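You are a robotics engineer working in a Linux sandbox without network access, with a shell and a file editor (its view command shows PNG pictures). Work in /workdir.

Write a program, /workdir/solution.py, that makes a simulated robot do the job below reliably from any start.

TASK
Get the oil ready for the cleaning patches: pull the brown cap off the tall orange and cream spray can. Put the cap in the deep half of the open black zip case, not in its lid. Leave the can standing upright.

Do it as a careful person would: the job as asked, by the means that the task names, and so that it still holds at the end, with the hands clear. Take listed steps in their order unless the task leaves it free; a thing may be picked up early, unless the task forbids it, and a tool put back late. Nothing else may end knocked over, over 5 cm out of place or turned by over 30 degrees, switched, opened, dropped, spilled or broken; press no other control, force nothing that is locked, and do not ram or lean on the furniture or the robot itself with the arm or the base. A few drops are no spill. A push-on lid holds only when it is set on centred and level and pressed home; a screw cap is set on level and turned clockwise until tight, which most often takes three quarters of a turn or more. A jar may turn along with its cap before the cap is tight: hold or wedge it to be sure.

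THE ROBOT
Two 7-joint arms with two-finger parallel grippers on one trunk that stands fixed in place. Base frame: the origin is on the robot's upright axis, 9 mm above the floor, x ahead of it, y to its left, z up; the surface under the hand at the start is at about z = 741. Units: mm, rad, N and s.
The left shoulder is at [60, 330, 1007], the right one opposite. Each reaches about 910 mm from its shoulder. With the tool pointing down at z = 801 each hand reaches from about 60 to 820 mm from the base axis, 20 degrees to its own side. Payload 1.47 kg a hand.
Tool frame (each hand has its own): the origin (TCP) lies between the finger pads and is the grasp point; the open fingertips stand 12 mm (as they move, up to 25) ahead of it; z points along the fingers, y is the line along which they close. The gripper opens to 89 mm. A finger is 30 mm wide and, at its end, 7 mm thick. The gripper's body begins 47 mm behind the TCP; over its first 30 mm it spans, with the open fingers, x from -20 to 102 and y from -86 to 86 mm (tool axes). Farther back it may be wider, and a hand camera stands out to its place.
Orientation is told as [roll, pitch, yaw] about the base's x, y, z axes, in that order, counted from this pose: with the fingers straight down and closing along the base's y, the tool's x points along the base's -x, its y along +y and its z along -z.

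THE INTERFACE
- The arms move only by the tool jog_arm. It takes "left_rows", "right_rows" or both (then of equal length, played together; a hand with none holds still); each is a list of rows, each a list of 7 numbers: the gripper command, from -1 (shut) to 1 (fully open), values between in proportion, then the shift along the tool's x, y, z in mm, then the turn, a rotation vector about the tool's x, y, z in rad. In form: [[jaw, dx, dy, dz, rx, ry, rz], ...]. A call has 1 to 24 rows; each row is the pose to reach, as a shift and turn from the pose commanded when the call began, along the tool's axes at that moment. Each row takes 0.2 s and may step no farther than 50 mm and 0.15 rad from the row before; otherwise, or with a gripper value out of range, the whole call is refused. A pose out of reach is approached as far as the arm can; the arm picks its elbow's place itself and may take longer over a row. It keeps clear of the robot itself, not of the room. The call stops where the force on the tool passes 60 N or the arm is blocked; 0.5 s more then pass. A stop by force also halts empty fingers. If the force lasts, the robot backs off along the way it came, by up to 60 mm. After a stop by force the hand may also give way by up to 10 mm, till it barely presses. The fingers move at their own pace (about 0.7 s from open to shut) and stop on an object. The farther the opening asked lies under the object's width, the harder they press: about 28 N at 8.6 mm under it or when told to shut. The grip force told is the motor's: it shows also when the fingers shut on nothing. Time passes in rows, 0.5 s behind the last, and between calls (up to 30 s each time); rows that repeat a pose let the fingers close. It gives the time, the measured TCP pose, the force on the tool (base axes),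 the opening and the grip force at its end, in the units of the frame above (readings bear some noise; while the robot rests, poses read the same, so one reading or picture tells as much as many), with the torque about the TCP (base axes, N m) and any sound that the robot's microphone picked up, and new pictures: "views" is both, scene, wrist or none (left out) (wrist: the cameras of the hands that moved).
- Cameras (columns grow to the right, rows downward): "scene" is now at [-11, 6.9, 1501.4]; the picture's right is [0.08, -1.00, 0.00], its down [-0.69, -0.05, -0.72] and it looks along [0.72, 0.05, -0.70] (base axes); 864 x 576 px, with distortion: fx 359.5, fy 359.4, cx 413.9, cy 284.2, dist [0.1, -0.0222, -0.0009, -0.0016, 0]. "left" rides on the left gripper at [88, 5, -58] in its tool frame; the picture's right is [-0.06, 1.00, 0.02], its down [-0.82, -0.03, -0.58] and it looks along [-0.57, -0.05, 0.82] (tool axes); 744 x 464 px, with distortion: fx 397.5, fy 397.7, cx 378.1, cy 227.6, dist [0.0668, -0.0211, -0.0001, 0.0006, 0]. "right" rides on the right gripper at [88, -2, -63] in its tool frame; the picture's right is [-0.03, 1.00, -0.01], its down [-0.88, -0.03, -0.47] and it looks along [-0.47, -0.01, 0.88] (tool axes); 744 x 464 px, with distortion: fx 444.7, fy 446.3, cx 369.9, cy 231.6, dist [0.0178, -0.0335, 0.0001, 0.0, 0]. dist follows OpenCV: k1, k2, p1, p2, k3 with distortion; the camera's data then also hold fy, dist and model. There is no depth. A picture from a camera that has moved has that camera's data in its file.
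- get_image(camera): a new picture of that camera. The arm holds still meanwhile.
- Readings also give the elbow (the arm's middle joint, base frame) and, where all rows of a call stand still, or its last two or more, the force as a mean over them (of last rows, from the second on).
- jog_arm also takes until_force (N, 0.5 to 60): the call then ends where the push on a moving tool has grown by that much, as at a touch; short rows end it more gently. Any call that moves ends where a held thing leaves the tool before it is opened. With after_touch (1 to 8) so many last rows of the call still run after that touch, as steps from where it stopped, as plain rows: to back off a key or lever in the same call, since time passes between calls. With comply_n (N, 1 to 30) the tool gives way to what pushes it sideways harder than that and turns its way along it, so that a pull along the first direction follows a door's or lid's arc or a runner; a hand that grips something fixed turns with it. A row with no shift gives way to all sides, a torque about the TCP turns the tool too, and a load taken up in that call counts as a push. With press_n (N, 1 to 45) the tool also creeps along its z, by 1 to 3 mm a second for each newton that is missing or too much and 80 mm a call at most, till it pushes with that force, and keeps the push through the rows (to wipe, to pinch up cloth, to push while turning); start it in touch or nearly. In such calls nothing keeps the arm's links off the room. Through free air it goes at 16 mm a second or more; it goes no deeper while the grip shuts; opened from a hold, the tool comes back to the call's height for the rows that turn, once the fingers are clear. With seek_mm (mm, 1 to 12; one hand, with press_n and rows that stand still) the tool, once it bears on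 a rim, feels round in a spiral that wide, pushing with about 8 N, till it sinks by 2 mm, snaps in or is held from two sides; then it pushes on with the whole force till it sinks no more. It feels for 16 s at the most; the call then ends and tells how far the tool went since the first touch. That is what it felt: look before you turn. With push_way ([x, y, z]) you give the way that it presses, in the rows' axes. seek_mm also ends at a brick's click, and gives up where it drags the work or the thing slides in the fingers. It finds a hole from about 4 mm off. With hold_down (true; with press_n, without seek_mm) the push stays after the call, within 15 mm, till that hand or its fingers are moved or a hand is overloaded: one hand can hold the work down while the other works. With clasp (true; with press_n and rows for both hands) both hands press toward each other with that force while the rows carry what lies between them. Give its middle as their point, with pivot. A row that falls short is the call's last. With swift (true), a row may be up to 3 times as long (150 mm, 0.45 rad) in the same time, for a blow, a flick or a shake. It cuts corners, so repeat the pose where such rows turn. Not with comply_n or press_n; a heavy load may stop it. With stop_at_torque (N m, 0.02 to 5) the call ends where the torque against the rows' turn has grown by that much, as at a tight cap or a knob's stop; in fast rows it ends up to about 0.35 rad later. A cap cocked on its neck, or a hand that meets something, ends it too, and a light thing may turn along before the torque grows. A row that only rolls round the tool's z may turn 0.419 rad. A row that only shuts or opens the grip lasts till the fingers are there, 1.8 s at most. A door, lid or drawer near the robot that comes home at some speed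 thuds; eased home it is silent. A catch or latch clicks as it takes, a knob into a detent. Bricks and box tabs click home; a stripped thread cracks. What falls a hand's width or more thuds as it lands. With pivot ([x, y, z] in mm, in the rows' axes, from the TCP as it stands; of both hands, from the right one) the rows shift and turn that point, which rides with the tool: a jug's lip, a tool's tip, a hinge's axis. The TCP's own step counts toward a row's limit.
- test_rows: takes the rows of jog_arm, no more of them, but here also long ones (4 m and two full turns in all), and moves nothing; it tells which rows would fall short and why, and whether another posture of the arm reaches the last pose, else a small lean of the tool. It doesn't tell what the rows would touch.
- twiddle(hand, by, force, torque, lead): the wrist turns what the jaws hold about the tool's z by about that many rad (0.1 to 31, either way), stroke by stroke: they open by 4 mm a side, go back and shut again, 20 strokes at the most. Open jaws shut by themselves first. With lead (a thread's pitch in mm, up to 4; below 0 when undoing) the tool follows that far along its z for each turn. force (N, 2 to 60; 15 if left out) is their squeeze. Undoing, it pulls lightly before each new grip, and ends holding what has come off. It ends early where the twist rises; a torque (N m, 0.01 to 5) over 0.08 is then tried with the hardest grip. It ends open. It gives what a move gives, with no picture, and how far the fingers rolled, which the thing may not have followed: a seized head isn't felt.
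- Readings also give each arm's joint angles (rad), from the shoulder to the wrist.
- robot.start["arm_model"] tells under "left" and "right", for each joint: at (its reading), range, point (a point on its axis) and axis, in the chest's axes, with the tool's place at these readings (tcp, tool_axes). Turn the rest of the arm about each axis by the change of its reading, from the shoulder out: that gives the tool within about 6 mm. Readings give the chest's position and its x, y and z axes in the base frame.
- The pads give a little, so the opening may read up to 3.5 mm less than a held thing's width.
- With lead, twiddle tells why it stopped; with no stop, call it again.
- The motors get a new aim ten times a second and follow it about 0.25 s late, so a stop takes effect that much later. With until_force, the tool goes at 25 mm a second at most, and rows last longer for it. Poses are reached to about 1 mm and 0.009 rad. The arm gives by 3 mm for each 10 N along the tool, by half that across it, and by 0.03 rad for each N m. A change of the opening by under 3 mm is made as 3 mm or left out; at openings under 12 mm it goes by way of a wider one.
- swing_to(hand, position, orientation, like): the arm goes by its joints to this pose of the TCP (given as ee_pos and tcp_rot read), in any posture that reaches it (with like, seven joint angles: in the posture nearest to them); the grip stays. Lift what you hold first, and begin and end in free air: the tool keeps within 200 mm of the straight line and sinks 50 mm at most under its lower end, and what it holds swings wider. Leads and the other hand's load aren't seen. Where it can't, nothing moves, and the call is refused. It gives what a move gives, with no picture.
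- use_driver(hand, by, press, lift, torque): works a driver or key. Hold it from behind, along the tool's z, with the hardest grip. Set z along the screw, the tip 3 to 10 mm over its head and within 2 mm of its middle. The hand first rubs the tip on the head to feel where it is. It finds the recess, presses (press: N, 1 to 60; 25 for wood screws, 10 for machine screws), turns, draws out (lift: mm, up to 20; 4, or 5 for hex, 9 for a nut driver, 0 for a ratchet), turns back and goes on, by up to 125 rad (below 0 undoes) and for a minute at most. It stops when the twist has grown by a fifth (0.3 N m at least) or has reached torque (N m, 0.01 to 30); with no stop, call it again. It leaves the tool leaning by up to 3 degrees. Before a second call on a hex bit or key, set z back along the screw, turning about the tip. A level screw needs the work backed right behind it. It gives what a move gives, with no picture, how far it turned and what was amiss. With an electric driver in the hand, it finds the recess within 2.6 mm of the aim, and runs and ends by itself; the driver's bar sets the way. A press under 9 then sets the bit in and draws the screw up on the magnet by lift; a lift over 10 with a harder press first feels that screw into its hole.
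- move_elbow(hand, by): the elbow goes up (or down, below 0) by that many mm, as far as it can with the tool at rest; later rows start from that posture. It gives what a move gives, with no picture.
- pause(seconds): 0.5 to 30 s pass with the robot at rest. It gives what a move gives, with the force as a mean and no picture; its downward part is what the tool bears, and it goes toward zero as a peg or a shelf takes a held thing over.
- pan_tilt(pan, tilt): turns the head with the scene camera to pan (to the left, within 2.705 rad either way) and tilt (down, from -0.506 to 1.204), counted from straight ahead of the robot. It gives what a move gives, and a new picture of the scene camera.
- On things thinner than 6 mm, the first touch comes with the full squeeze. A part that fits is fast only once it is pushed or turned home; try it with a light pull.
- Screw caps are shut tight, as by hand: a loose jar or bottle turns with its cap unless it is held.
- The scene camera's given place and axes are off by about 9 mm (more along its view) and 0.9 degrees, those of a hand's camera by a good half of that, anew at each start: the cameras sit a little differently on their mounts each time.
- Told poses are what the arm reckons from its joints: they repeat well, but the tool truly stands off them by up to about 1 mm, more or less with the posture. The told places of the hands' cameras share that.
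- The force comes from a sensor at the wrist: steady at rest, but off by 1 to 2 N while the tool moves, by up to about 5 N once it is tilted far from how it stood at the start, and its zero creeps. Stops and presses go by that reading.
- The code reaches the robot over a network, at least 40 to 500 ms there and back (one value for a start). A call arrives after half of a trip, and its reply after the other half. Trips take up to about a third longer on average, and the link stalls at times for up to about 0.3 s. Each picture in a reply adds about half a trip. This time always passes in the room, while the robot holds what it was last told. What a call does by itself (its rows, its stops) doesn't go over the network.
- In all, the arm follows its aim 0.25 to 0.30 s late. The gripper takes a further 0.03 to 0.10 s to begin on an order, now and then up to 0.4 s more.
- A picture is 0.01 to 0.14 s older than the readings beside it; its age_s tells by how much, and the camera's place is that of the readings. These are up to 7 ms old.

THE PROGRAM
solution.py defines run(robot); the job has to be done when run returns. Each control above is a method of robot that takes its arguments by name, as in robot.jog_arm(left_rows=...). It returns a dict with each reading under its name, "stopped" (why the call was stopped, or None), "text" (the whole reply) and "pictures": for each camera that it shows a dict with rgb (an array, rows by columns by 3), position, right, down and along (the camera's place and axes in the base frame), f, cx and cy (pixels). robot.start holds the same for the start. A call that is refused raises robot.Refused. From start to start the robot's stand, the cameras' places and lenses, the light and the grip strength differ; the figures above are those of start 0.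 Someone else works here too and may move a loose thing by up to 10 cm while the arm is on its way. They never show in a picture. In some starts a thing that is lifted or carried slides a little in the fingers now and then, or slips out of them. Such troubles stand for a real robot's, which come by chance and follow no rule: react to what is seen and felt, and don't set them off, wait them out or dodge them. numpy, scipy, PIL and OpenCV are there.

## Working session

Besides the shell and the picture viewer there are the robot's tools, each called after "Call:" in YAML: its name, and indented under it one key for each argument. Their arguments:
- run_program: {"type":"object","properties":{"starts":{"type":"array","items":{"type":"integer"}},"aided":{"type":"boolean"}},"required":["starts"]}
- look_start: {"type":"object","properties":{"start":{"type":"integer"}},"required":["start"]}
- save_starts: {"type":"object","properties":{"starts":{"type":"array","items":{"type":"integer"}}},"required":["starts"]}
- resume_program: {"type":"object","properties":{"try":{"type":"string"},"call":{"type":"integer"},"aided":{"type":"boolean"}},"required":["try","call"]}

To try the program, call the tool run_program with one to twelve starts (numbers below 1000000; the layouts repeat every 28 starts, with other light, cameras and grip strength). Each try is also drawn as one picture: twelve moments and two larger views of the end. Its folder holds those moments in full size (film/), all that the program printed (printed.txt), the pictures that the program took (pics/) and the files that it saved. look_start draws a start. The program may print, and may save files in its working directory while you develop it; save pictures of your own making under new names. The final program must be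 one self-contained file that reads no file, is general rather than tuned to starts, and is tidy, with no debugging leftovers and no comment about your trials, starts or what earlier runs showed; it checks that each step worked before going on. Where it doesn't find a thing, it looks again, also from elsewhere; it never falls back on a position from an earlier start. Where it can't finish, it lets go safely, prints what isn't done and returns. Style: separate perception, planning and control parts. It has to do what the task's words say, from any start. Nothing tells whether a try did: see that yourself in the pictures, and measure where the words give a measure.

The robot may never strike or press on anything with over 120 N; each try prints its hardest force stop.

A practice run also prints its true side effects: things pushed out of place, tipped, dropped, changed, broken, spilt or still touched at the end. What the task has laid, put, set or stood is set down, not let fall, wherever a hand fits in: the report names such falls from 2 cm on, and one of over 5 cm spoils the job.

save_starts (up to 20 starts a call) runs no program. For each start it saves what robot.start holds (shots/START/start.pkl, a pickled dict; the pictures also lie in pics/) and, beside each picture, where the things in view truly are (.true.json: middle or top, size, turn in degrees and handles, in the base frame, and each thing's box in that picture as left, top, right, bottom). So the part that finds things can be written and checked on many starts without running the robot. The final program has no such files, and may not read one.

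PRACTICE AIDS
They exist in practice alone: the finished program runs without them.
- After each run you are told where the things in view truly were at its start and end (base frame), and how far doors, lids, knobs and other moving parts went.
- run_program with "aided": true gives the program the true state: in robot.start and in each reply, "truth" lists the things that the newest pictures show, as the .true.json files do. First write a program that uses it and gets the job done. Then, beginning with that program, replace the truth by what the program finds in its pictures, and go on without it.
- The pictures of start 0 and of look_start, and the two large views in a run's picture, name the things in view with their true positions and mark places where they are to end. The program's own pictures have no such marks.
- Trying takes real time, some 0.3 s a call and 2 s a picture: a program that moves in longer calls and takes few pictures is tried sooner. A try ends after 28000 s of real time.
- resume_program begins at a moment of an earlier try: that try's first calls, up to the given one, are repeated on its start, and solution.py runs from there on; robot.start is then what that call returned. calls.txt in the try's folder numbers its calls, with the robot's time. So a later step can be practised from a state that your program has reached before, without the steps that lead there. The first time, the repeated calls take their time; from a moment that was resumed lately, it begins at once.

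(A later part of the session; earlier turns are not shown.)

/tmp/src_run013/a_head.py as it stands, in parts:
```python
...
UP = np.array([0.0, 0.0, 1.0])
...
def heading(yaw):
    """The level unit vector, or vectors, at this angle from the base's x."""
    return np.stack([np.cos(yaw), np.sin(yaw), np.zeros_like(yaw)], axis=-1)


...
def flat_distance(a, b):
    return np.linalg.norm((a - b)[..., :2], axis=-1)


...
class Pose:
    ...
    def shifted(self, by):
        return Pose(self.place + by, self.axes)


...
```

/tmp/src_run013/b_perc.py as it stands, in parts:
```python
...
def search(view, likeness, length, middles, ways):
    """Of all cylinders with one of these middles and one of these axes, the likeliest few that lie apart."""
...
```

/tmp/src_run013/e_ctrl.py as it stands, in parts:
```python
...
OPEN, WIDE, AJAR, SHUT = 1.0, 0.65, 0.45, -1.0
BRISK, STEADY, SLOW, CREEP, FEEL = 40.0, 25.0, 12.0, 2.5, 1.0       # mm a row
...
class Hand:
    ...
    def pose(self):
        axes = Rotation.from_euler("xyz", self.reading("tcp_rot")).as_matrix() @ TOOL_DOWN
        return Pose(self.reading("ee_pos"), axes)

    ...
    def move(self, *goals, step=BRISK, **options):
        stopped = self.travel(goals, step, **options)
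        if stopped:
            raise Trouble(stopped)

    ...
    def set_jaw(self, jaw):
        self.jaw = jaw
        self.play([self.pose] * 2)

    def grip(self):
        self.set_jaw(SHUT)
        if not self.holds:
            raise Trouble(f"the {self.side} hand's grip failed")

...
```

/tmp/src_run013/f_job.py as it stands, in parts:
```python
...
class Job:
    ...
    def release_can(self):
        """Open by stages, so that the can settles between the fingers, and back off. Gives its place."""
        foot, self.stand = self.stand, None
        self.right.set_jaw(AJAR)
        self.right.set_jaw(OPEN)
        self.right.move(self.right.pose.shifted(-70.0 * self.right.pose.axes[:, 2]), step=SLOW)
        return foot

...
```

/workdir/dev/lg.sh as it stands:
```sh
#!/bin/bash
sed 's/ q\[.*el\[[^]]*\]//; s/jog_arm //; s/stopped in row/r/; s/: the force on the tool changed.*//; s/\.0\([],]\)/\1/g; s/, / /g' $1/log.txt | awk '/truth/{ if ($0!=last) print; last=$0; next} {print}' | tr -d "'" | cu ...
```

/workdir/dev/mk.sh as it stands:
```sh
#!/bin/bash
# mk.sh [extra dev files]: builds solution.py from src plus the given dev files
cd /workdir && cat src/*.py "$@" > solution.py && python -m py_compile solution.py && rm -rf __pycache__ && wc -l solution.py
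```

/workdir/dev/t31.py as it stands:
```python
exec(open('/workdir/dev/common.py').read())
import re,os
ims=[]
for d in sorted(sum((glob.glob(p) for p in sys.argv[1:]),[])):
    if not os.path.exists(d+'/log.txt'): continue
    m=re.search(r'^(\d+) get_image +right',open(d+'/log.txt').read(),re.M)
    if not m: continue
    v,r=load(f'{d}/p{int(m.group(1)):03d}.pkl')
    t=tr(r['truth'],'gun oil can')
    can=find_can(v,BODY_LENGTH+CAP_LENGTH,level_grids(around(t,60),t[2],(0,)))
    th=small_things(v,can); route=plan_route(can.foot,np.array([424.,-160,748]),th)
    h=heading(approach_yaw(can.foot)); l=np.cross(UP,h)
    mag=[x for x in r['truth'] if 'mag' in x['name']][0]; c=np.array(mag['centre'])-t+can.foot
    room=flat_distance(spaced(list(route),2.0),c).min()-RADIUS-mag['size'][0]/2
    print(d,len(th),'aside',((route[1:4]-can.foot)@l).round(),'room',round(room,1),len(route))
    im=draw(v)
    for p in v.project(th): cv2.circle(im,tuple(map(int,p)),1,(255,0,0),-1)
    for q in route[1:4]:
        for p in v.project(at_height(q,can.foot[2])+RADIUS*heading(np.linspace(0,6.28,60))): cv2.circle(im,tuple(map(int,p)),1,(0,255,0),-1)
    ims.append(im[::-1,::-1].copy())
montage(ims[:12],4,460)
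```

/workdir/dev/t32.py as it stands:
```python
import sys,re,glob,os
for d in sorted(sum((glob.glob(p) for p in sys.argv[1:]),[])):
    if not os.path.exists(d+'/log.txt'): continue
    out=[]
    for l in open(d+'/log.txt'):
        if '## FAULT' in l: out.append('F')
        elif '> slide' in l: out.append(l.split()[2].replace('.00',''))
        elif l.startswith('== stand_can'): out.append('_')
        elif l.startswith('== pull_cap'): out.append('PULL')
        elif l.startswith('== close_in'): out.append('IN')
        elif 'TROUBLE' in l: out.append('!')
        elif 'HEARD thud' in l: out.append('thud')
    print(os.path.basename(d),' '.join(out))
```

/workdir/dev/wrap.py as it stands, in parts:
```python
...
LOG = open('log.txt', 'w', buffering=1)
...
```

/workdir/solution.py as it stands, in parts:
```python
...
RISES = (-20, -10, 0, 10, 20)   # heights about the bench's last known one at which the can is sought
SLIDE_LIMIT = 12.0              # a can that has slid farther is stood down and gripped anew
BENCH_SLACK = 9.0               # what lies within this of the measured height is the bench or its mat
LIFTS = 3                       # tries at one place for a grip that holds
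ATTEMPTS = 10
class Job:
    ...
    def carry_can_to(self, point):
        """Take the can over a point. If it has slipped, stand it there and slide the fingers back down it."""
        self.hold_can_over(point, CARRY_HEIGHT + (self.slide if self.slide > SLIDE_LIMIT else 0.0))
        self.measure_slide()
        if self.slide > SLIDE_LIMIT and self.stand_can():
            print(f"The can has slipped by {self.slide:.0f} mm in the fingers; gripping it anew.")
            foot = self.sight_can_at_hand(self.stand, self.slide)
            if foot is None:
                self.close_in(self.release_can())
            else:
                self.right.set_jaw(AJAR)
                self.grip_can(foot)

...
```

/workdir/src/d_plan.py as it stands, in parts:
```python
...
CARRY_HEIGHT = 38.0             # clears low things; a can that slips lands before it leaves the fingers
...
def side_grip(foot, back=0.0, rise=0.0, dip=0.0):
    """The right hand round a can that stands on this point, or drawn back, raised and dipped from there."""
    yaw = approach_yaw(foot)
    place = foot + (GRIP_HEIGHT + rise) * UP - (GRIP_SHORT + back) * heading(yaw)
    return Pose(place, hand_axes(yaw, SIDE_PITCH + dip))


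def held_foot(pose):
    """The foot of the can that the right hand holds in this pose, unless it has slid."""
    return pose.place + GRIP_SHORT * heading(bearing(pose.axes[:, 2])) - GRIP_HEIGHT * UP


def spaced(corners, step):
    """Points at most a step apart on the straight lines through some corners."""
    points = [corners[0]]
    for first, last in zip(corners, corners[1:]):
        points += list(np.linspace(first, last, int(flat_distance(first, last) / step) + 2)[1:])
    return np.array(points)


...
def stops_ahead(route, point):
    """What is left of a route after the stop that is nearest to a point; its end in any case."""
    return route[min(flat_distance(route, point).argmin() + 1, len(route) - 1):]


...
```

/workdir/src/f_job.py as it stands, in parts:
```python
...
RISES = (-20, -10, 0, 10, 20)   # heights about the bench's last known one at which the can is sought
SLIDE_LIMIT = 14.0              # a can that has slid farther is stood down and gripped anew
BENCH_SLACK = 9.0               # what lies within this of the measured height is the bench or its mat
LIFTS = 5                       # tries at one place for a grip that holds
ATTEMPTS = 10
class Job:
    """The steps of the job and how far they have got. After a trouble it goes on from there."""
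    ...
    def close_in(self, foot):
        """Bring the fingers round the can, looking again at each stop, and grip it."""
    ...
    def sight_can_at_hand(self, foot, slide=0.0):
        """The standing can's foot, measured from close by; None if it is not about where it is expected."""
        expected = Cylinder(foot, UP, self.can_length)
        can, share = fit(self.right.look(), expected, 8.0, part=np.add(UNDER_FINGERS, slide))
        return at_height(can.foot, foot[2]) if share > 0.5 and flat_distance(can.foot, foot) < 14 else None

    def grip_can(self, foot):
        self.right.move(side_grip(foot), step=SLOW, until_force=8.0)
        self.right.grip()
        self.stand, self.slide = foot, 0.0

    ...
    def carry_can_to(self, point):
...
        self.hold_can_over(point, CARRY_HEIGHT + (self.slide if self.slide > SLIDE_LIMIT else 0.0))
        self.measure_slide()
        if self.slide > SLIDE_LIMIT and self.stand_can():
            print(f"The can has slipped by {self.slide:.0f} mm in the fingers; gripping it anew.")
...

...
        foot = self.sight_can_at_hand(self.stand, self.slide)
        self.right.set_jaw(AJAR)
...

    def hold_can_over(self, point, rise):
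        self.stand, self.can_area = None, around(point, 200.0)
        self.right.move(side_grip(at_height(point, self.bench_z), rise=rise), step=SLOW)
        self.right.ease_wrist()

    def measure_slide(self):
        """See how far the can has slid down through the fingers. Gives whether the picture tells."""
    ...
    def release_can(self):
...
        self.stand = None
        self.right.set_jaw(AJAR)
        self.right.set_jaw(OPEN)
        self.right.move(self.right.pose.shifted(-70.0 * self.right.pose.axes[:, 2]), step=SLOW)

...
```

View /workdir/pics/v.png

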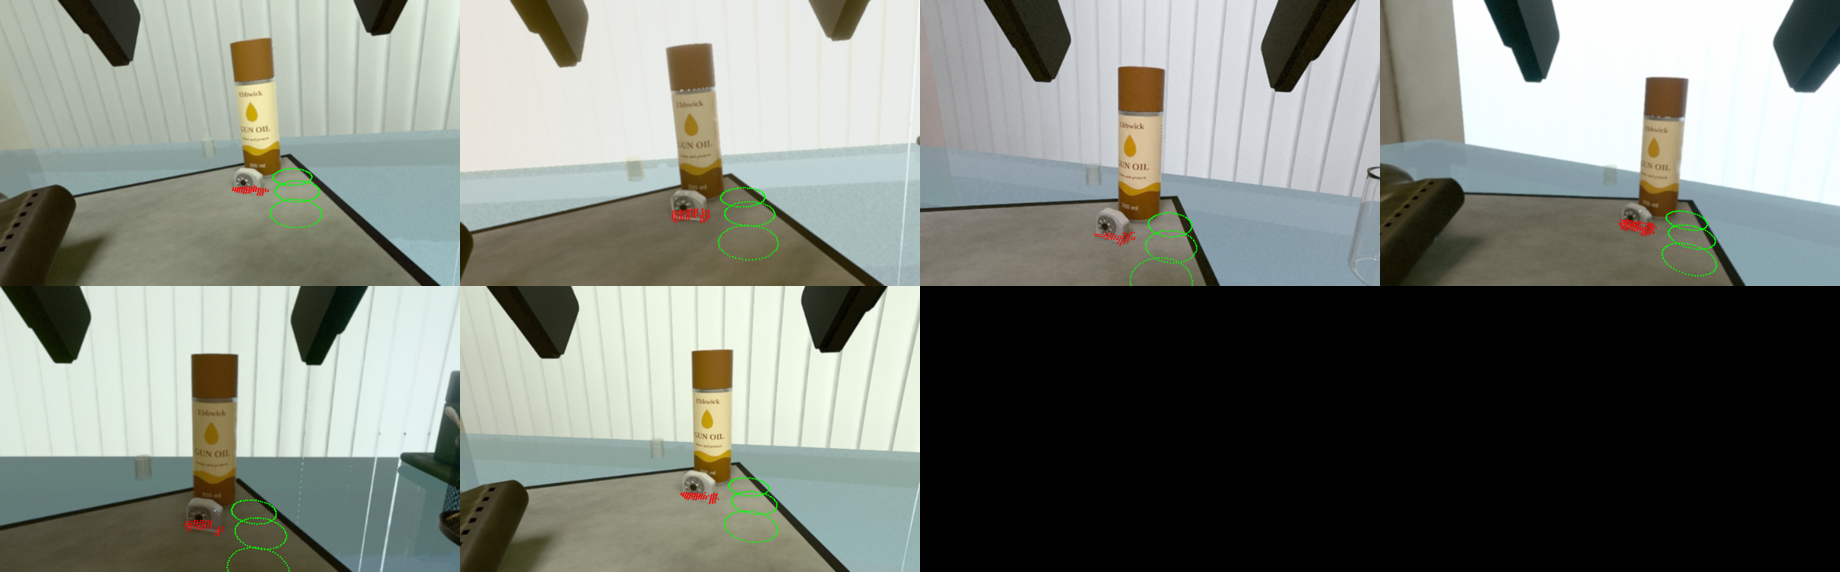

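```bash
cd /workdir && grep -h "> fit" runs/014_start57/log.txt | awk '{print $(NF-1)}' | tr -d ')' | tr '\n' ' '; echo; python - <<'E'
def sub(path, old, new):
    s=open(path).read(); assert s.count(old)==1,(path,old,s.count(old)); open(path,'w').write(s.replace(old,new))
p='src/f_job.py'
sub(p,'SLIDE_LIMIT = 12.0','SLIDE_LIMIT = 14.0')
sub(p,'LIFTS = 3 ','LIFTS = 5 ')
sub(p,'''        """Take the can over a point. If it has slipped, stand it there and slide the fingers back down it."""
''','''        """Take the can over a point. If it has slipped, stand it there and grip it anew."""
''')
sub(p,'''            foot = self.sight_can_at_hand(self.stand, self.slide)
            if foot is None:
                self.close_in(self.release_can())
            else:
                self.right.set_jaw(AJAR)
                self.grip_can(foot)
''','''            self.regrip_can()

    def regrip_can(self):
        """Move the fingers back down the standing can, leaving room for it to lean on uneven ground."""
        foot = self.sight_can_at_hand(self.stand, self.slide)
        self.right.set_jaw(AJAR)
        way_down = [side_grip(self.stand, back=16.0, rise=rise) for rise in (self.slide, 0.0)]
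        self.right.move(*way_down, step=SLOW, until_force=8.0)
        self.grip_can(self.stand if foot is None else foot)
''')
sub(p,'''        """Open by stages, so that the can settles between the fingers, and back off. Gives its place."""
        foot, self.stand = self.stand, None
''','''        """Open by stages, so that the can settles between the fingers, and back off."""
        self.stand = None
''')
sub(p,'''step=SLOW)
        return foot
''','''step=SLOW)
''')
E
cat > dev/faults2.py <<'E'


# ---- dev only: make the can slip by a given amount, then stand it just off the mat's front edge ----
EDGE = {-243: (8, 16), -331: (20, 30), -233: (5, 38), -255: (14, 38), -215: (3, 20), -62: (24, 25)}     # mm off the edge, slide
_move = Job.move_can
def _move2(job, route):
    truth = job.link.robot.start['truth']
    can = [t['centre'] for t in truth if t['name'] == 'gun oil can'][0]
    off, slide = EDGE[int(can[1])]
    a, b = np.array({-243: ((532, -203), 25), -331: ((522, -225), 23), -233: ((542, -190), 22), -255: ((514, -200), 33), -215: ((520, -190), 29), -62: ((560, -185), 29)}[int(can[1])], object)
    out = -heading(np.radians(b)); fine = spaced(list(route), 1.0)
    edge = fine[np.abs((fine - [*a, 0]) @ out - off).argmin()]
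    if job.stand is not None:
        print('## FAULT', edge, file=LOG)
        job.right.set_jaw(AJAR); job.right.move(job.right.pose.shifted(slide * UP), step=SLOW); job.right.grip()
        job.hold_can_over(job.stand, CARRY_HEIGHT + slide)
        for stop in stops_ahead(route, held_foot(job.right.pose)):
            if flat_distance(stop, edge) < 50: break
            job.hold_can_over(stop, CARRY_HEIGHT + slide)
        job.measure_slide(); job.carry_can_to(edge)
    _move(job, route)
Job.move_can = _move2
E
for s in 56 57 58 60 92 93; do echo -n "$s: "; dev/lg.sh runs/014_start$s | awk '/gap 6[45]/{f=1;next} /truth/{ if (f) print $4,$5,$6,$7; f=0} /^[0-9]/{f=0}' | tr -d '[])' | awk '$1<640{printf "(%s %s %s t%s) ",$1,$2,$3,$4}'; echo;  dev/lg.sh runs/014_start$s | awk '/truth/{t=$4" "$5" "$6} /stand_can/{print t}' | tr -d '[])' | awk '$1<640{printf "(%s %s %s) ",$1,$2,$3}'; echo; done
```

```text
0.93 0.90 0.83 0.79 0.64 0.45 1.00 0.98 0.90 0.57 0.33 1.00 1.00 0.67 0.52 0.48 0.62 0.69 0.60 0.69 0.76 0.67 0.45 0.69 0.81 0.71 0.86 0.43 0.83 0.76 0.50 1.00 1.00 0.81 0.36 0.83 0.79 0.81 0.55 0.38 0.98 1.00 0.52 0.36 0.98 0.90 
56: (609 -245 819 t0) (565 -224 819 t0) (508 -202 818 t2) (507 -202 818 t2) (461 -185 815 t0) (420 -152 815 t0) (504 -204 817 t7) (570 -221 819 t0) (610 -242 819 t0) 
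(609 -246 819) (563 -224 819) (509 -204 819) (461 -185 815) (421 -152 815) (468 -176 815) (509 -204 819) (568 -219 819) (612 -243 819) 
57: (613 -297 819 t0) (576 -278 819 t0) (529 -240 819 t1) (486 -225 815 t0) (417 -158 815 t0) (453 -191 815 t0) (534 -245 819 t0) (614 -293 819 t1) 
(613 -299 819) (574 -277 820) (532 -243 820) (486 -225 815) (455 -191 815) (417 -158 815) (453 -191 815) (482 -230 815) (533 -246 819) (573 -274 819) (613 -298 820) 
58: (631 -235 833 t0) (580 -216 833 t0) (530 -195 831 t6) (529 -195 831 t7) 
(632 -235 833) (580 -217 833) (535 -194 832) 
60: (625 -131 819 t0) (583 -140 819 t0) (528 -148 818 t3) (524 -149 817 t6) (526 -155 818 t4) (524 -154 817 t6) (497 -133 815 t0) 
(624 -134 819) (581 -139 820) (528 -149 818) (526 -155 819) (498 -131 815) (497 -132 823) (462 -120 769) 
92: (603 -230 821 t0) (603 -227 821 t0) (603 -228 821 t0) (553 -217 821 t0) (510 -202 820 t5) (509 -201 820 t4) (502 -208 819 t9) 
(599 -232 821) (603 -229 821) (603 -227 833) (553 -218 821) (512 -199 820) 
93: (616 -224 820 t0) (563 -209 820 t0) (564 -206 820 t0) (567 -204 820 t0) (507 -206 819 t1) (502 -209 817 t4) (414 -163 816 t0) (415 -163 816 t0) (415 -162 816 t0) (512 -143 772 t88) 
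(618 -226 820) (564 -212 820) (562 -208 820) (565 -205 820) (507 -206 819) (466 -180 816) (467 -177 832) (416 -163 816) (416 -163 835) (415 -163 832) (512 -143 772) 
```

```bash
cd /workdir && python - <<'E'
import re,glob,numpy as np
np.set_printoptions(precision=0,suppress=True,linewidth=200)
for d in sorted(glob.glob('runs/014*')):
    rows=[];held=False
    for l in open(d+'/log.txt'):
        m=re.match(r'\d+ jog_arm R t\S+ \[(.*?)\] \[(.*?)\].*gap (\S+)',l)
        if m:
            p=np.array(m[1].replace(',',' ').split(),float); yaw=float(m[2].split(',')[2]); held=float(m[3])<56; h=np.array([np.cos(yaw),np.sin(yaw)])
        m=re.search(r"'oil can', \[(.*?)\]",l)
        if m: t=np.array(m[1].split(','),float)
        m=re.search(r'> fit \(Cyl\(\[(.*?)\].*, (\S+)\) ',l)
        if m and held:
            f=np.array(m[1].split(),float); rows.append(((t-p)[:2]@h,(f-t)[:2]@h,100*float(m[2])))
    r=np.array(rows); print(d); print(' true ahead',r[:,0]); print(' fit error ',r[:,1]); print(' share     ',r[:,2])
E
python - <<'E'
s=open('/workdir/dev/faults2.py').read()
import re
s=re.sub(r'EDGE = \{.*?\}','EDGE = {-243: (8, 17), -331: (10, 30), -233: (0, 36), -255: (4, 36), -215: (18, 20), -62: (12, 25)}',s)
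s=re.sub(r'np.array\(\{-243.*object\)','{-243: ((509, -204), 25), -331: ((515, -238), 23), -233: ((535, -194), 22), -255: ((512, -199), 33), -215: ((507, -206), 29), -62: ((528, -149), 29)}[int(can[1])]',s)
open('/workdir/dev/faults2.py','w').write(s)
E
```

```text
runs/014_start56
 true ahead [ 7.  6.  7.  5.  7.  7.  6.  8. -0. -4.  8.  8.  0. 13.  9. 10.  8.  8. 10. 11. 14.  7.]
 fit error  [ 2.  1.  2. -0.  0.  0.  0.  0. 11. 10. -1.  0. -0.  0. -0. -0. -1.  0.  1.  1.  2.  1.]
 share      [ 88.  64.  88.  60.  93.  98.  95.  74.  64.  52.  79.  74.  64.  71.  79.  57. 100. 100.  93.  90.  64.  95.]
runs/014_start57
 true ahead [  3.   6.   1.   6.   9.  11.  14.  11.   8.   9.  -3.   6.   9.   5. -10.   8.   9.  12.  11.  12.  11.   9.  11.  11.   9.  12.]
 fit error  [ 2.  2.  0. -0. -0. -2. -1.  0. -1. -1. -1. -1. -2. -1. 10. -0. -0.  2. -1. -1.  1. -0.  2.  0.  1. -2.]
 share      [83. 79. 64. 45. 90. 57. 33. 67. 52. 48. 60. 69. 76. 67. 45. 71. 86. 43. 50. 81. 36. 81. 55. 38. 52. 36.]
runs/014_start58
 true ahead [10. 11. 11. 11. 12. 12. 13.  7.  9.]
 fit error  [-2. -1. -1. -2. -2. -1. -0. -1. -1.]
 share      [ 57. 100.  98.  93.  95.  98.  76.  86.  81.]
runs/014_start60
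 true ahead [ 5.  8.  4.  8.  7.  7.  7. 10. 10.  9.  2.  4. 29.  7.]
 fit error  [ 3.  3.  3.  3.  3.  3. -1. -1. -1.  0. -1. -2.  0. -0.]
 share      [ 86.  60.  90.  93.  90.  90.  93.  86. 100.  62.  78.  83.  81.  83.]
runs/014_start92
 true ahead [ 8. 10. 15. 23. 14. 13. 11. 11. 16. 16. 14. 10.  8.  9.]
 fit error  [ 2. -1. -1. -1. -1. -1. -1. -2. -2. -2. -2. -1. -1. -0.]
 share      [86. 88. 98. 62. 90. 95. 95. 98. 90. 93. 95. 98. 88. 81.]
runs/014_start93
 true ahead [ 8. -1.  7.  7.  9. 10.  8. 11. 10.  8. 10. 13. 10.  9. 13. -4.  9. 10.  8.  9.  8.]
 fit error  [ 0.  0.  0. -0.  0.  1. -0.  0.  1.  0.  0.  1. -1. -1. -1. -0.  0.  0. -1. -0. -0.]
 share      [ 98. 100.  45.  98.  98.  74.  95.  76.  62.  98. 100.  38.  48.  74.  83.  88.  79.  81.  81.  81.  81.]
```

```bash
cd /workdir && sed -i 's/flat_distance(can.foot, foot) < 14 else None/flat_distance(can.foot, foot) < 18 else None/' src/f_job.py && dev/mk.sh dev/wrap.py dev/faults2.py
```

```text
1244 solution.py
```

Call:
run_program:
  starts: [56,57,58,60,92]
  aided: true

```text
start 56: the program ran to its end; ended at 166 s after 117 calls; force stops 0; side effects: none; picture: runs/015_start56/film.png
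truly, at the start (base frame, mm): gun oil can middle [901.0, -243.0, 819.0], turned -102.0 degrees; cleaning kit case top [379.0, 230.0, 749.0], turned -92.0 degrees; kit case lid middle [376.0, 72.0, 765.0], turned to 189.6 degrees (shut 0.0, open 200.0); patch tin lid middle [357.0, 213.0, 772.0], turned -94.0 degrees; lid middle [418.0, 196.0, 762.0], turned 176.0 degrees; patch tin middle [357.0, 213.0, 761.0], turned -94.0 degrees; cleaning kit case middle [379.0, 225.0, 769.0], turned -92.0 degrees; small oil bottle middle [420.0, 232.0, 762.0], turned 176.0 degrees; muzzle guide middle [367.0, 272.0, 761.0], turned -84.0 degrees; cleaning patch middle [500.0, -469.0, 742.0], its own corners [[489.0, -434.0, 743.0], [494.0, -505.0, 741.0], [512.0, -504.0, 741.0], [507.0, -433.0, 742.0]], 100% lying open; kit case zip middle [336.0, 314.0, 784.0], slid to -0.0 (shut 0.0, open 92.0); rifle trigger middle [560.0, 205.0, 779.0], turned to -0.0 degrees (shut 0.0, open 10.0); cleaning patch middle [532.0, -475.0, 742.0], its own corners [[528.0, -438.0, 742.0], [518.0, -509.0, 741.0], [535.0, -511.0, 741.0], [546.0, -441.0, 743.0]], 100% lying open; air rifle middle [541.0, 284.0, 783.0], turned -63.0 degrees; safety catch middle [629.0, 192.0, 809.0], slid to -4.0 (shut -4.0, open 4.0); cleaning patch middle [563.0, -481.0, 742.0], its own corners [[550.0, -446.0, 741.0], [559.0, -517.0, 742.0], [577.0, -514.0, 743.0], [567.0, -444.0, 741.0]], 100% lying open
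truly, at the end (base frame, mm): gun oil can middle [898.0, -244.0, 819.0], turned -106.0 degrees; cleaning kit case top [381.0, 230.0, 749.0], turned -92.0 degrees; pull-through cable middle [536.0, 411.0, 819.0]; scope objective lens middle [553.0, 465.0, 812.0], turned to 48.0 degrees (shut 0.0, open 96.0); kit case zip middle [338.0, 315.0, 784.0], slid to 0.0 (shut 0.0, open 92.0); instruction card middle [485.0, 324.0, 775.0], its own corners [[433.0, 379.0, 746.0], [481.0, 249.0, 745.0], [536.0, 269.0, 805.0], [489.0, 399.0, 805.0]], 79% lying open; cleaning patch middle [500.0, -469.0, 742.0], its own corners [[489.0, -434.0, 743.0], [494.0, -505.0, 741.0], [512.0, -504.0, 741.0], [507.0, -433.0, 742.0]], 100% lying open; gun oil can cap middle [361.0, 219.0, 799.0], turned -110.0 degrees; muzzle guide middle [369.0, 273.0, 762.0], turned -84.0 degrees; cleaning patch middle [532.0, -475.0, 742.0], its own corners [[528.0, -438.0, 742.0], [518.0, -509.0, 741.0], [535.0, -511.0, 741.0], [546.0, -441.0, 743.0]], 100% lying open; elevation dial middle [660.0, 325.0, 836.0], turned to -0.0 degrees (shut -90.0, open 90.0); cleaning patch middle [563.0, -481.0, 742.0], its own corners [[550.0, -446.0, 741.0], [559.0, -517.0, 742.0], [577.0, -514.0, 743.0], [567.0, -444.0, 741.0]], 100% lying open; small oil bottle middle [421.0, 232.0, 763.0], turned 177.0 degrees; stock wax tin lid middle [539.0, -591.0, 764.0], turned -86.0 degrees; cleaning kit case middle [380.0, 225.0, 769.0], turned -92.0 degrees; patch tin lid middle [358.0, 213.0, 772.0], turned -94.0 degrees
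truly, parts that move: kit case lid turns from 0 (shut) to 200 (open) degrees: 189.6 at the start, 189.3 to 189.6 on the way, 189.6 at the end; kit case zip slides from 0 (shut) to 92 (open) mm: -0 at the start, -0 to -0 on the way, 0 at the end; rifle trigger turns from 0 (shut) to 10 (open) degrees: -0 at the start, -0 to -0 on the way, -0 at the end; safety catch slides from -4 (shut) to 4 (open) mm: -4 at the start, -4 to -4 on the way, -4 at the end; scope objective lens turns from 0 (shut) to 96 (open) degrees: 48 at the start, 48 to 48 on the way, 48 at the end; elevation dial turns from -90 (shut) to 90 (open) degrees: -0 at the start, -0 to -0 on the way, -0 at the end; windage dial turns from -90 (shut) to 90 (open) degrees: 0 at the start, 0 to 0 on the way, 0 at the end; scope zoom ring turns from 0 (shut) to 90 (open) degrees: 0 at the start, 0 to 0 on the way, 0 at the end
The can has slipped by 18 mm in the fingers; gripping it anew.
The can has slipped by 21 mm in the fingers; gripping it anew.
Done: the cap is in the deep half of the case and the can stands upright in its place.

start 57: the program ran to its end; ended at 181 s after 121 calls; force stops 0; side effects: none; picture: runs/015_start57/film.png
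truly, at the start (base frame, mm): gun oil can middle [910.0, -331.0, 819.0], turned -104.0 degrees; cleaning kit case top [410.0, 164.0, 749.0], turned -94.0 degrees; patch tin lid middle [386.0, 148.0, 772.0], turned -96.0 degrees; kit case lid middle [400.0, 6.0, 765.0], turned to 189.6 degrees (shut 0.0, open 200.0); lid middle [448.0, 128.0, 762.0], turned 174.0 degrees; patch tin middle [386.0, 148.0, 761.0], turned -96.0 degrees; cleaning kit case middle [409.0, 159.0, 769.0], turned -94.0 degrees; small oil bottle middle [450.0, 164.0, 762.0], turned 174.0 degrees; kit case zip middle [370.0, 250.0, 784.0], slid to 0.0 (shut 0.0, open 92.0); muzzle guide middle [399.0, 207.0, 761.0], turned -86.0 degrees; rifle trigger middle [589.0, 131.0, 779.0], turned to -0.0 degrees (shut 0.0, open 10.0); instruction card middle [519.0, 253.0, 775.0], its own corners [[470.0, 310.0, 746.0], [512.0, 179.0, 745.0], [568.0, 197.0, 806.0], [527.0, 328.0, 805.0]], 79% lying open; air rifle middle [574.0, 211.0, 783.0], turned -65.0 degrees; safety catch middle [658.0, 115.0, 809.0], slid to -4.0 (shut -4.0, open 4.0); scope zoom ring middle [699.0, 165.0, 828.0], turned to 0.0 degrees (shut 0.0, open 90.0); gun cleaning mat middle [616.0, 103.0, 742.0], its own corners [[353.0, 623.0, 728.0], [602.0, -480.0, 743.0], [973.0, -376.0, 743.0], [623.0, 577.0, 725.0]], 100% lying open
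truly, at the end (base frame, mm): gun oil can middle [906.0, -332.0, 819.0], turned -102.0 degrees; cleaning kit case top [411.0, 163.0, 749.0], turned -95.0 degrees; pull-through cable middle [575.0, 338.0, 819.0]; scope objective lens middle [594.0, 391.0, 812.0], turned to 48.0 degrees (shut 0.0, open 96.0); kit case zip middle [372.0, 250.0, 784.0], slid to 0.0 (shut 0.0, open 92.0); cleaning patch middle [500.0, -539.0, 742.0], its own corners [[491.0, -504.0, 743.0], [492.0, -575.0, 741.0], [510.0, -575.0, 741.0], [509.0, -504.0, 742.0]], 100% lying open; instruction card middle [519.0, 253.0, 775.0], its own corners [[470.0, 310.0, 746.0], [512.0, 179.0, 745.0], [568.0, 197.0, 806.0], [527.0, 328.0, 805.0]], 79% lying open; cleaning patch middle [531.0, -547.0, 742.0], its own corners [[529.0, -510.0, 742.0], [516.0, -580.0, 741.0], [533.0, -583.0, 741.0], [547.0, -514.0, 743.0]], 100% lying open; pull-through grip middle [432.0, 649.0, 716.0], turned -155.0 degrees; muzzle guide middle [400.0, 207.0, 762.0], turned -87.0 degrees; cleaning patch middle [562.0, -554.0, 742.0], its own corners [[550.0, -519.0, 741.0], [557.0, -590.0, 742.0], [574.0, -588.0, 743.0], [568.0, -518.0, 741.0]], 100% lying open; gun oil can cap middle [391.0, 156.0, 799.0], turned -102.0 degrees; stock wax tin lid middle [456.0, -688.0, 764.0], turned -46.0 degrees; cleaning patch middle [594.0, -562.0, 742.0], its own corners [[587.0, -526.0, 741.0], [582.0, -597.0, 743.0], [600.0, -598.0, 742.0], [605.0, -527.0, 741.0]], 100% lying open; stock wax tin middle [456.0, -688.0, 753.0], turned -46.0 degrees
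truly, parts that move: kit case lid turns from 0 (shut) to 200 (open) degrees: 189.6 at the start, 189.5 to 189.6 on the way, 189.6 at the end; kit case zip slides from 0 (shut) to 92 (open) mm: 0 at the start, 0 to 0 on the way, 0 at the end; rifle trigger turns from 0 (shut) to 10 (open) degrees: -0 at the start, -0 to -0 on the way, -0 at the end; safety catch slides from -4 (shut) to 4 (open) mm: -4 at the start, -4 to -4 on the way, -4 at the end; scope zoom ring turns from 0 (shut) to 90 (open) degrees: 0 at the start, 0 to 0 on the way, 0 at the end; scope objective lens turns from 0 (shut) to 96 (open) degrees: 48 at the start, 48 to 48 on the way, 48 at the end; eyepiece ring turns from -90 (shut) to 90 (open) degrees: -0 at the start, -0 to -0 on the way, -0 at the end; gun oil can button slides from 0 (shut) to 3 (open) mm: -0 at the start, -0 to -0 on the way, -0 at the end
The can has slipped by 29 mm in the fingers; gripping it anew.
The can has slipped by 34 mm in the fingers; gripping it anew.
Done: the cap is in the deep half of the case and the can stands upright in its place.

start 58: the program ran to its end; ended at 199 s after 117 calls; force stops 0; side effects: none; picture: runs/015_start58/film.png
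truly, at the start (base frame, mm): gun oil can middle [915.0, -233.0, 833.0], turned -105.0 degrees; cleaning kit case top [419.0, 266.0, 763.0], turned -95.0 degrees; kit case lid middle [407.0, 109.0, 779.0], turned to 189.6 degrees (shut 0.0, open 200.0); patch tin lid middle [396.0, 251.0, 785.0], turned -97.0 degrees; lid middle [456.0, 230.0, 776.0], turned 173.0 degrees; patch tin middle [396.0, 251.0, 775.0], turned -97.0 degrees; cleaning kit case middle [419.0, 262.0, 782.0], turned -95.0 degrees; small oil bottle middle [460.0, 267.0, 776.0], turned 173.0 degrees; cleaning patch middle [503.0, -437.0, 755.0], its own corners [[494.0, -402.0, 757.0], [494.0, -473.0, 755.0], [512.0, -473.0, 755.0], [512.0, -402.0, 755.0]], 100% lying open; muzzle guide middle [409.0, 310.0, 775.0], turned -87.0 degrees; cleaning patch middle [534.0, -445.0, 755.0], its own corners [[532.0, -408.0, 755.0], [518.0, -478.0, 755.0], [536.0, -482.0, 755.0], [550.0, -412.0, 756.0]], 100% lying open; kit case zip middle [380.0, 353.0, 797.0], slid to -0.0 (shut 0.0, open 92.0); rifle trigger middle [598.0, 232.0, 792.0], turned to -0.0 degrees (shut 0.0, open 10.0); cleaning patch middle [565.0, -453.0, 755.0], its own corners [[553.0, -418.0, 755.0], [559.0, -489.0, 755.0], [577.0, -487.0, 757.0], [571.0, -416.0, 755.0]], 100% lying open; air rifle middle [584.0, 312.0, 796.0], turned -66.0 degrees; safety catch middle [666.0, 216.0, 823.0], slid to -4.0 (shut -4.0, open 4.0)
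truly, at the end (base frame, mm): gun oil can middle [914.0, -232.0, 833.0], turned -103.0 degrees; cleaning kit case top [420.0, 266.0, 763.0], turned -95.0 degrees; kit case zip middle [383.0, 353.0, 797.0], slid to 0.0 (shut 0.0, open 92.0); pull-through cable middle [586.0, 439.0, 833.0]; scope objective lens middle [606.0, 492.0, 826.0], turned to 48.0 degrees (shut 0.0, open 96.0); gun oil can cap middle [397.0, 257.0, 813.0], turned -115.0 degrees; stock wax tin lid middle [484.0, -526.0, 777.0], turned -128.0 degrees; instruction card middle [529.0, 355.0, 789.0], its own corners [[481.0, 412.0, 759.0], [522.0, 281.0, 759.0], [578.0, 298.0, 819.0], [537.0, 430.0, 819.0]], 79% lying open; muzzle guide middle [411.0, 309.0, 775.0], turned -87.0 degrees; cleaning patch middle [503.0, -437.0, 755.0], its own corners [[494.0, -402.0, 757.0], [494.0, -473.0, 755.0], [512.0, -473.0, 755.0], [512.0, -402.0, 755.0]], 100% lying open; stock wax tin middle [484.0, -526.0, 767.0], turned -128.0 degrees; cleaning patch middle [534.0, -445.0, 755.0], its own corners [[532.0, -408.0, 755.0], [518.0, -478.0, 755.0], [536.0, -482.0, 755.0], [550.0, -412.0, 756.0]], 100% lying open; patch tin lid middle [395.0, 251.0, 785.0], turned -97.0 degrees; small oil bottle middle [461.0, 266.0, 776.0], turned 174.0 degrees; cleaning kit case middle [420.0, 262.0, 782.0], turned -95.0 degrees; patch tin middle [395.0, 251.0, 775.0], turned -97.0 degrees
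truly, parts that move: kit case lid turns from 0 (shut) to 200 (open) degrees: 189.6 at the start, 189.3 to 189.6 on the way, 189.6 at the end; kit case zip slides from 0 (shut) to 92 (open) mm: -0 at the start, -0 to -0 on the way, 0 at the end; rifle trigger turns from 0 (shut) to 10 (open) degrees: -0 at the start, -0 to -0 on the way, -0 at the end; safety catch slides from -4 (shut) to 4 (open) mm: -4 at the start, -4 to -4 on the way, -4 at the end; scope objective lens turns from 0 (shut) to 96 (open) degrees: 48 at the start, 48 to 48 on the way, 48 at the end; elevation dial turns from -90 (shut) to 90 (open) degrees: -0 at the start, -0 to -0 on the way, -0 at the end; scope zoom ring turns from 0 (shut) to 90 (open) degrees: 0 at the start, 0 to 0 on the way, 0 at the end; gun oil can button slides from 0 (shut) to 3 (open) mm: -0 at the start, -0 to -0 on the way, -0 at the end
The can has slipped by 35 mm in the fingers; gripping it anew.
The can has slipped by 38 mm in the fingers; gripping it anew.
Done: the cap is in the deep half of the case and the can stands upright in its place.

start 60: the program ran to its end; ended at 172 s after 112 calls; force stops 0; side effects: none; picture: runs/015_start60/film.png
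truly, at the start (base frame, mm): gun oil can middle [883.0, -62.0, 819.0], turned -98.0 degrees; cleaning kit case top [330.0, 374.0, 749.0], turned -88.0 degrees; kit case lid middle [337.0, 216.0, 765.0], turned to 189.6 degrees (shut 0.0, open 200.0); lid middle [371.0, 343.0, 762.0], turned -180.0 degrees; rifle trigger middle [512.0, 361.0, 779.0], turned to -0.0 degrees (shut 0.0, open 10.0); safety catch middle [582.0, 354.0, 810.0], slid to -4.0 (shut -4.0, open 4.0); patch tin lid middle [308.0, 356.0, 772.0], turned -90.0 degrees; air rifle middle [488.0, 440.0, 783.0], turned -59.0 degrees; small oil bottle middle [370.0, 379.0, 762.0], turned -180.0 degrees; cleaning kit case middle [330.0, 370.0, 769.0], turned -88.0 degrees; patch tin middle [308.0, 356.0, 761.0], turned -90.0 degrees; eyepiece ring middle [655.0, 344.0, 833.0], turned to -0.0 degrees (shut -90.0, open 90.0); gun cleaning mat middle [541.0, 337.0, 742.0], its own corners [[222.0, 825.0, 728.0], [593.0, -244.0, 743.0], [950.0, -99.0, 743.0], [495.0, 808.0, 725.0]], 100% lying open; scope zoom ring middle [617.0, 408.0, 829.0], turned to 0.0 degrees (shut 0.0, open 90.0); muzzle guide middle [315.0, 416.0, 761.0], turned -80.0 degrees; cleaning patch middle [498.0, -314.0, 742.0], its own corners [[485.0, -280.0, 743.0], [494.0, -351.0, 741.0], [512.0, -349.0, 741.0], [503.0, -278.0, 742.0]], 100% lying open
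truly, at the end (base frame, mm): gun oil can middle [888.0, -61.0, 819.0], turned -99.0 degrees; cleaning kit case top [331.0, 374.0, 749.0], turned -88.0 degrees; pull-through cable middle [474.0, 566.0, 820.0]; instruction card middle [429.0, 476.0, 776.0], its own corners [[373.0, 526.0, 746.0], [430.0, 401.0, 746.0], [484.0, 425.0, 806.0], [428.0, 551.0, 805.0]], 79% lying open; gun oil can cap middle [311.0, 363.0, 800.0], turned -125.0 degrees; kit case zip middle [282.0, 456.0, 784.0], slid to 0.0 (shut 0.0, open 92.0); scope objective lens middle [488.0, 621.0, 812.0], turned to 48.0 degrees (shut 0.0, open 96.0); elevation dial middle [603.0, 489.0, 836.0], turned to -0.0 degrees (shut -90.0, open 90.0); small oil bottle middle [371.0, 379.0, 762.0], turned -180.0 degrees; muzzle guide middle [315.0, 416.0, 762.0], turned -80.0 degrees; patch tin lid middle [309.0, 356.0, 772.0], turned -90.0 degrees; air rifle middle [488.0, 440.0, 783.0], turned -59.0 degrees; cleaning kit case middle [331.0, 369.0, 769.0], turned -88.0 degrees; scope zoom ring middle [617.0, 408.0, 829.0], turned to 0.0 degrees (shut 0.0, open 90.0); rifle trigger middle [512.0, 361.0, 779.0], turned to -0.0 degrees (shut 0.0, open 10.0); lid middle [372.0, 343.0, 762.0], turned -180.0 degrees
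truly, parts that move: kit case lid turns from 0 (shut) to 200 (open) degrees: 189.6 at the start, 189.5 to 189.6 on the way, 189.6 at the end; rifle trigger turns from 0 (shut) to 10 (open) degrees: -0 at the start, -0 to -0 on the way, -0 at the end; safety catch slides from -4 (shut) to 4 (open) mm: -4 at the start, -4 to -4 on the way, -4 at the end; eyepiece ring turns from -90 (shut) to 90 (open) degrees: -0 at the start, -0 to -0 on the way, -0 at the end; scope zoom ring turns from 0 (shut) to 90 (open) degrees: 0 at the start, 0 to 0 on the way, 0 at the end; scope objective lens turns from 0 (shut) to 96 (open) degrees: 48 at the start, 48 to 48 on the way, 48 at the end; elevation dial turns from -90 (shut) to 90 (open) degrees: -0 at the start, -0 to -0 on the way, -0 at the end; windage dial turns from -90 (shut) to 90 (open) degrees: 0 at the start, 0 to 0 on the way, 0 at the end
The can has slipped by 25 mm in the fingers; gripping it anew.
The can has slipped by 26 mm in the fingers; gripping it anew.
Done: the cap is in the deep half of the case and the can stands upright in its place.

start 92: the program ran to its end; ended at 371 s after 223 calls; force stops 0; side effects: none; picture: runs/015_start92/film.png
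truly, at the start (base frame, mm): gun oil can middle [930.0, -255.0, 821.0], turned -94.0 degrees; cleaning kit case top [347.0, 140.0, 751.0], turned -84.0 degrees; air rifle middle [500.0, 217.0, 785.0], turned -55.0 degrees; rifle trigger middle [530.0, 141.0, 780.0], turned to -0.0 degrees (shut 0.0, open 10.0); safety catch middle [600.0, 138.0, 811.0], slid to -4.0 (shut -4.0, open 4.0); lid middle [391.0, 112.0, 764.0], turned -176.0 degrees; small oil bottle middle [387.0, 148.0, 764.0], turned -176.0 degrees; scope zoom ring middle [631.0, 195.0, 830.0], turned to 0.0 degrees (shut 0.0, open 90.0); patch tin lid middle [327.0, 121.0, 774.0], turned -86.0 degrees; cleaning kit case middle [348.0, 136.0, 770.0], turned -84.0 degrees; instruction card middle [439.0, 248.0, 777.0], its own corners [[380.0, 295.0, 748.0], [445.0, 174.0, 747.0], [497.0, 202.0, 807.0], [432.0, 323.0, 807.0]], 79% lying open; eyepiece ring middle [674.0, 134.0, 835.0], turned to -0.0 degrees (shut -90.0, open 90.0); patch tin middle [327.0, 121.0, 763.0], turned -86.0 degrees; elevation dial middle [612.0, 274.0, 838.0], turned to -0.0 degrees (shut -90.0, open 90.0); kit case lid middle [366.0, -17.0, 767.0], turned to 189.6 degrees (shut 0.0, open 200.0); muzzle guide middle [329.0, 181.0, 763.0], turned -76.0 degrees
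truly, at the end (base frame, mm): gun oil can middle [930.0, -253.0, 821.0], turned -117.0 degrees; cleaning kit case top [348.0, 140.0, 751.0], turned -84.0 degrees; scope objective lens middle [487.0, 397.0, 814.0], turned to 48.0 degrees (shut 0.0, open 96.0); pull-through cable middle [478.0, 342.0, 821.0]; instruction card middle [439.0, 248.0, 777.0], its own corners [[380.0, 295.0, 748.0], [446.0, 174.0, 747.0], [497.0, 202.0, 807.0], [432.0, 323.0, 807.0]], 79% lying open; elevation dial middle [612.0, 274.0, 838.0], turned to -0.0 degrees (shut -90.0, open 90.0); kit case zip middle [293.0, 218.0, 785.0], slid to 0.0 (shut 0.0, open 92.0); pull-through grip middle [281.0, 622.0, 718.0], turned -144.0 degrees; cleaning patch middle [565.0, -534.0, 743.0], its own corners [[549.0, -502.0, 745.0], [563.0, -571.0, 743.0], [581.0, -568.0, 743.0], [567.0, -498.0, 744.0]], 100% lying open; cleaning patch middle [597.0, -536.0, 743.0], its own corners [[588.0, -500.0, 743.0], [588.0, -571.0, 743.0], [606.0, -572.0, 743.0], [606.0, -501.0, 745.0]], 100% lying open; stock wax tin lid middle [541.0, -644.0, 766.0], turned -86.0 degrees; muzzle guide middle [330.0, 181.0, 763.0], turned -76.0 degrees
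truly, parts that move: rifle trigger turns from 0 (shut) to 10 (open) degrees: -0 at the start, -0 to -0 on the way, -0 at the end; safety catch slides from -4 (shut) to 4 (open) mm: -4 at the start, -4 to -4 on the way, -4 at the end; scope zoom ring turns from 0 (shut) to 90 (open) degrees: 0 at the start, 0 to 0 on the way, 0 at the end; eyepiece ring turns from -90 (shut) to 90 (open) degrees: -0 at the start, -0 to -0 on the way, -0 at the end; elevation dial turns from -90 (shut) to 90 (open) degrees: -0 at the start, -0 to -0 on the way, -0 at the end; kit case lid turns from 0 (shut) to 200 (open) degrees: 189.6 at the start, 189.6 to 189.6 on the way, 189.6 at the end; scope objective lens turns from 0 (shut) to 96 (open) degrees: 48 at the start, 48 to 48 on the way, 48 at the end; windage dial turns from -90 (shut) to 90 (open) degrees: 0 at the start, 0 to 0 on the way, 0 at the end
The can has slipped by 47 mm in the fingers; gripping it anew.
Trouble: the cap is not seen on the can
Trouble: the cap did not come off
Trouble: the left hand fell short of its goal
Trouble: the right hand lost what it held
Trouble: the right hand lost what it held
The can has slipped by 36 mm in the fingers; gripping it anew.
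Done: the cap is in the deep half of the case and the can stands upright in its place.
```

```bash
cd /workdir; python dev/t32.py 'runs/015*'; for s in 56 57 58 60; do echo -n "$s tilts: "; dev/lg.sh runs/015_start$s | awk '/truth \[\(oil can/{printf "%s ", $7}' | tr -d '[])'; echo; done;  dev/lg.sh runs/015_start92 > /tmp/l.txt; grep -n "TROUBLE\|FAULT" /tmp/l.txt; n=$(grep -n TROUBLE /tmp/l.txt | head -1 | cut -d: -f1); sed -n "$((n-45)),$((n))p" /tmp/l.txt | sed 's/(can cap.*//' | grep -v get_image
```

```text
015_start56 IN 1 F 19 19 _ 18 5 4 4 _ 4 PULL F 21 21 _ 21 3 3 3 3 3 3 3 3 3 3 3 _ 3
015_start57 IN -1 F 30 29 _ 29 4 4 4 _ 4 PULL F 33 34 _ 34 4 3 4 3 4 4 4 4 3 3 3 3 _ 2
015_start58 IN -2 F 34 35 _ 35 3 3 3 _ 2 PULL F 37 38 _ 38 2 3 3 2 3 3 3 3 4 3 _ 3
015_start60 IN 0 F 25 25 _ 25 1 1 1 _ 1 PULL F 26 26 _ 26 0 0 0 -1 0 0 0 0 -1 0 _ -1
015_start92 IN -1 F 46 47 _ 47 2 2 2 _ 2 PULL ! IN -1 PULL _ -1 ! IN -1 PULL ! PULL F IN -1 F IN -1 F 36 36 _ 36 5 4 5 5 5 5 5 5 6 6 5 _ 6
56 tilts: 0 0 1 1 1 1 0 1 1 1 0 0 0 0 0 4 4 4 4 4 4 4 4 4 4 4 4 4 4 4 4 4 4 4 4 4 4 3 4 0 0 0 0 0 0 0 0 0 0 0 0 0 0 0 0 1 0 0 0 0 0 0 0 0 0 0 
57 tilts: 0 0 0 0 1 1 1 1 1 0 1 1 1 0 1 1 1 1 0 0 0 4 5 5 4 5 5 5 5 5 5 5 4 4 4 4 4 4 4 4 0 0 0 0 0 0 0 0 0 0 0 0 0 0 0 0 0 0 0 1 1 0 0 1 1 0 0 0 0 0 0 1 1 1 0 0 
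58 tilts: 0 0 0 1 0 1 1 1 0 1 1 1 0 1 1 0 1 1 1 1 1 1 1 5 7 6 5 6 6 6 5 5 5 5 6 6 6 6 6 6 6 6 6 6 0 0 0 0 1 0 0 0 5 12 8 7 7 7 7 7 7 7 7 7 7 7 7 7 7 7 7 7 0 0 0 
60 tilts: 0 0 0 0 0 0 0 1 0 0 0 0 0 0 0 0 0 0 0 0 0 0 0 0 0 0 0 0 0 0 0 0 0 0 0 0 0 0 0 0 0 0 0 0 0 0 0 0 0 0 0 0 0 0 
42:## FAULT [ 505.7 -196.2  747.2]
128:!! TROUBLE the cap is not seen on the can
178:!! TROUBLE the cap did not come off
216:!! TROUBLE the left hand fell short of its goal
252:## FAULT [ 505.7 -196.2  747.2]
289:## FAULT [ 505.7 -196.2  747.2]
324:## FAULT [ 505.7 -196.2  747.2]
     > fit (Cyl([ 504.7 -199.   745.7],[  0   0 100]) 0.71) 0.1s
41 R t68.8 [501.2 -202.6 887.8] [-0.01 -1 0.87] F[-0.3 -0.2 0.1] gap 64.4 0.0 
        truth [(oil can [501 -200 820] 6) 
42 R t72.0 [491 -215 840.9] [0 -0.99 0.86] F[0 0.1 0.1] gap 64.7 0.0 
43 R t73.2 [499 -204.5 840.6] [-0.01 -1 0.87] F[-0.1 -0.1 0] gap 64.7 0.0 
44 R t74.5 [499 -204.5 840.6] [-0 -1 0.86] F[-0.4 -0.5 0.2] gap 52.0 28.4 
        truth [(oil can [502 -201 820] 6) 
== move_can
45 R t76.1 [499.6 -204.9 878.8] [0 -0.99 0.86] F[-0.1 0 -2] gap 52.0 27.8 
        truth [(oil can [502 -202 858] 6) 
        truth [(oil can [502 -202 858] 6) 
     > slide 2.00 0.0s
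47 R t77.9 [465 -186.3 879.7] [-0 -0.99 0.96] F[0.1 0 -1.7] gap 52.0 27.4 
        truth [(oil can [467 -183 859] 6) 
        truth [(oil can [467 -182 859] 6) 
     > slide 2.00 0.0s
49 R t79.8 [423.7 -166.9 879.6] [-0 -1 1.12] F[-0.2 0 -1.9] gap 52.0 28.2 
        truth [(oil can [426 -163 859] 6) 
        truth [(oil can [426 -163 859] 6) 
     > slide 2.00 0.0s
== stand_can
51 R t82.9 [424.5 -167.4 853.3] [-0 -1 1.12] F[-0.1 -0.1 -1.8] gap 52.0 27.8 
        truth [(oil can [426 -163 833] 6) 
52 R t86.8 [424 -166.8 839.3] [-0 -1 1.12] F[-0.1 0.2 0.2] gap 52.0 28.0 STOP r 16 (right hand)
        truth [(oil can [426 -163 819] 6) 
     > slide 2.00 0.0s
== pull_cap
54 L t91.8 [426.9 -159.4 986] [-0 0 -2.02] F[0.2 0.5 0.4] gap 88.8 0.0 
     > camera_error ([ 0.5 -4.5  1.3] 0.88) 0.2s
     > confirm_cap None 0.1s
56 L t93.2 [427.6 -160.8 961.4] [0 0 -2.03] F[-0.2 0.6 0.6] gap 88.8 0.0 
     > camera_error ([ 0.5 -4.5  1.3] 0.88) 0.2s
     > confirm_cap None 0.1s
58 L t99.2 [391.6 481.8 1087] [0 0 1.94] F[-0.3 0.3 0.1] gap 88.8 0.1 
== release_can
59 R t100.5 [423.9 -166.7 839.3] [-0 -1 1.12] F[-0.1 0 0.2] gap 64.4 0.0 
        truth [(oil can [427 -158 817] 0) 
60 R t102.0 [423.9 -166.6 839.3] [-0 -1 1.12] F[-0.1 0.2 0.2] gap 88.8 0.0 
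61 R t103.9 [398.2 -219.4 877.4] [-0 -1 1.12] F[0 0 0.1] gap 88.8 0.0 
!! TROUBLE the cap is not seen on the can
```

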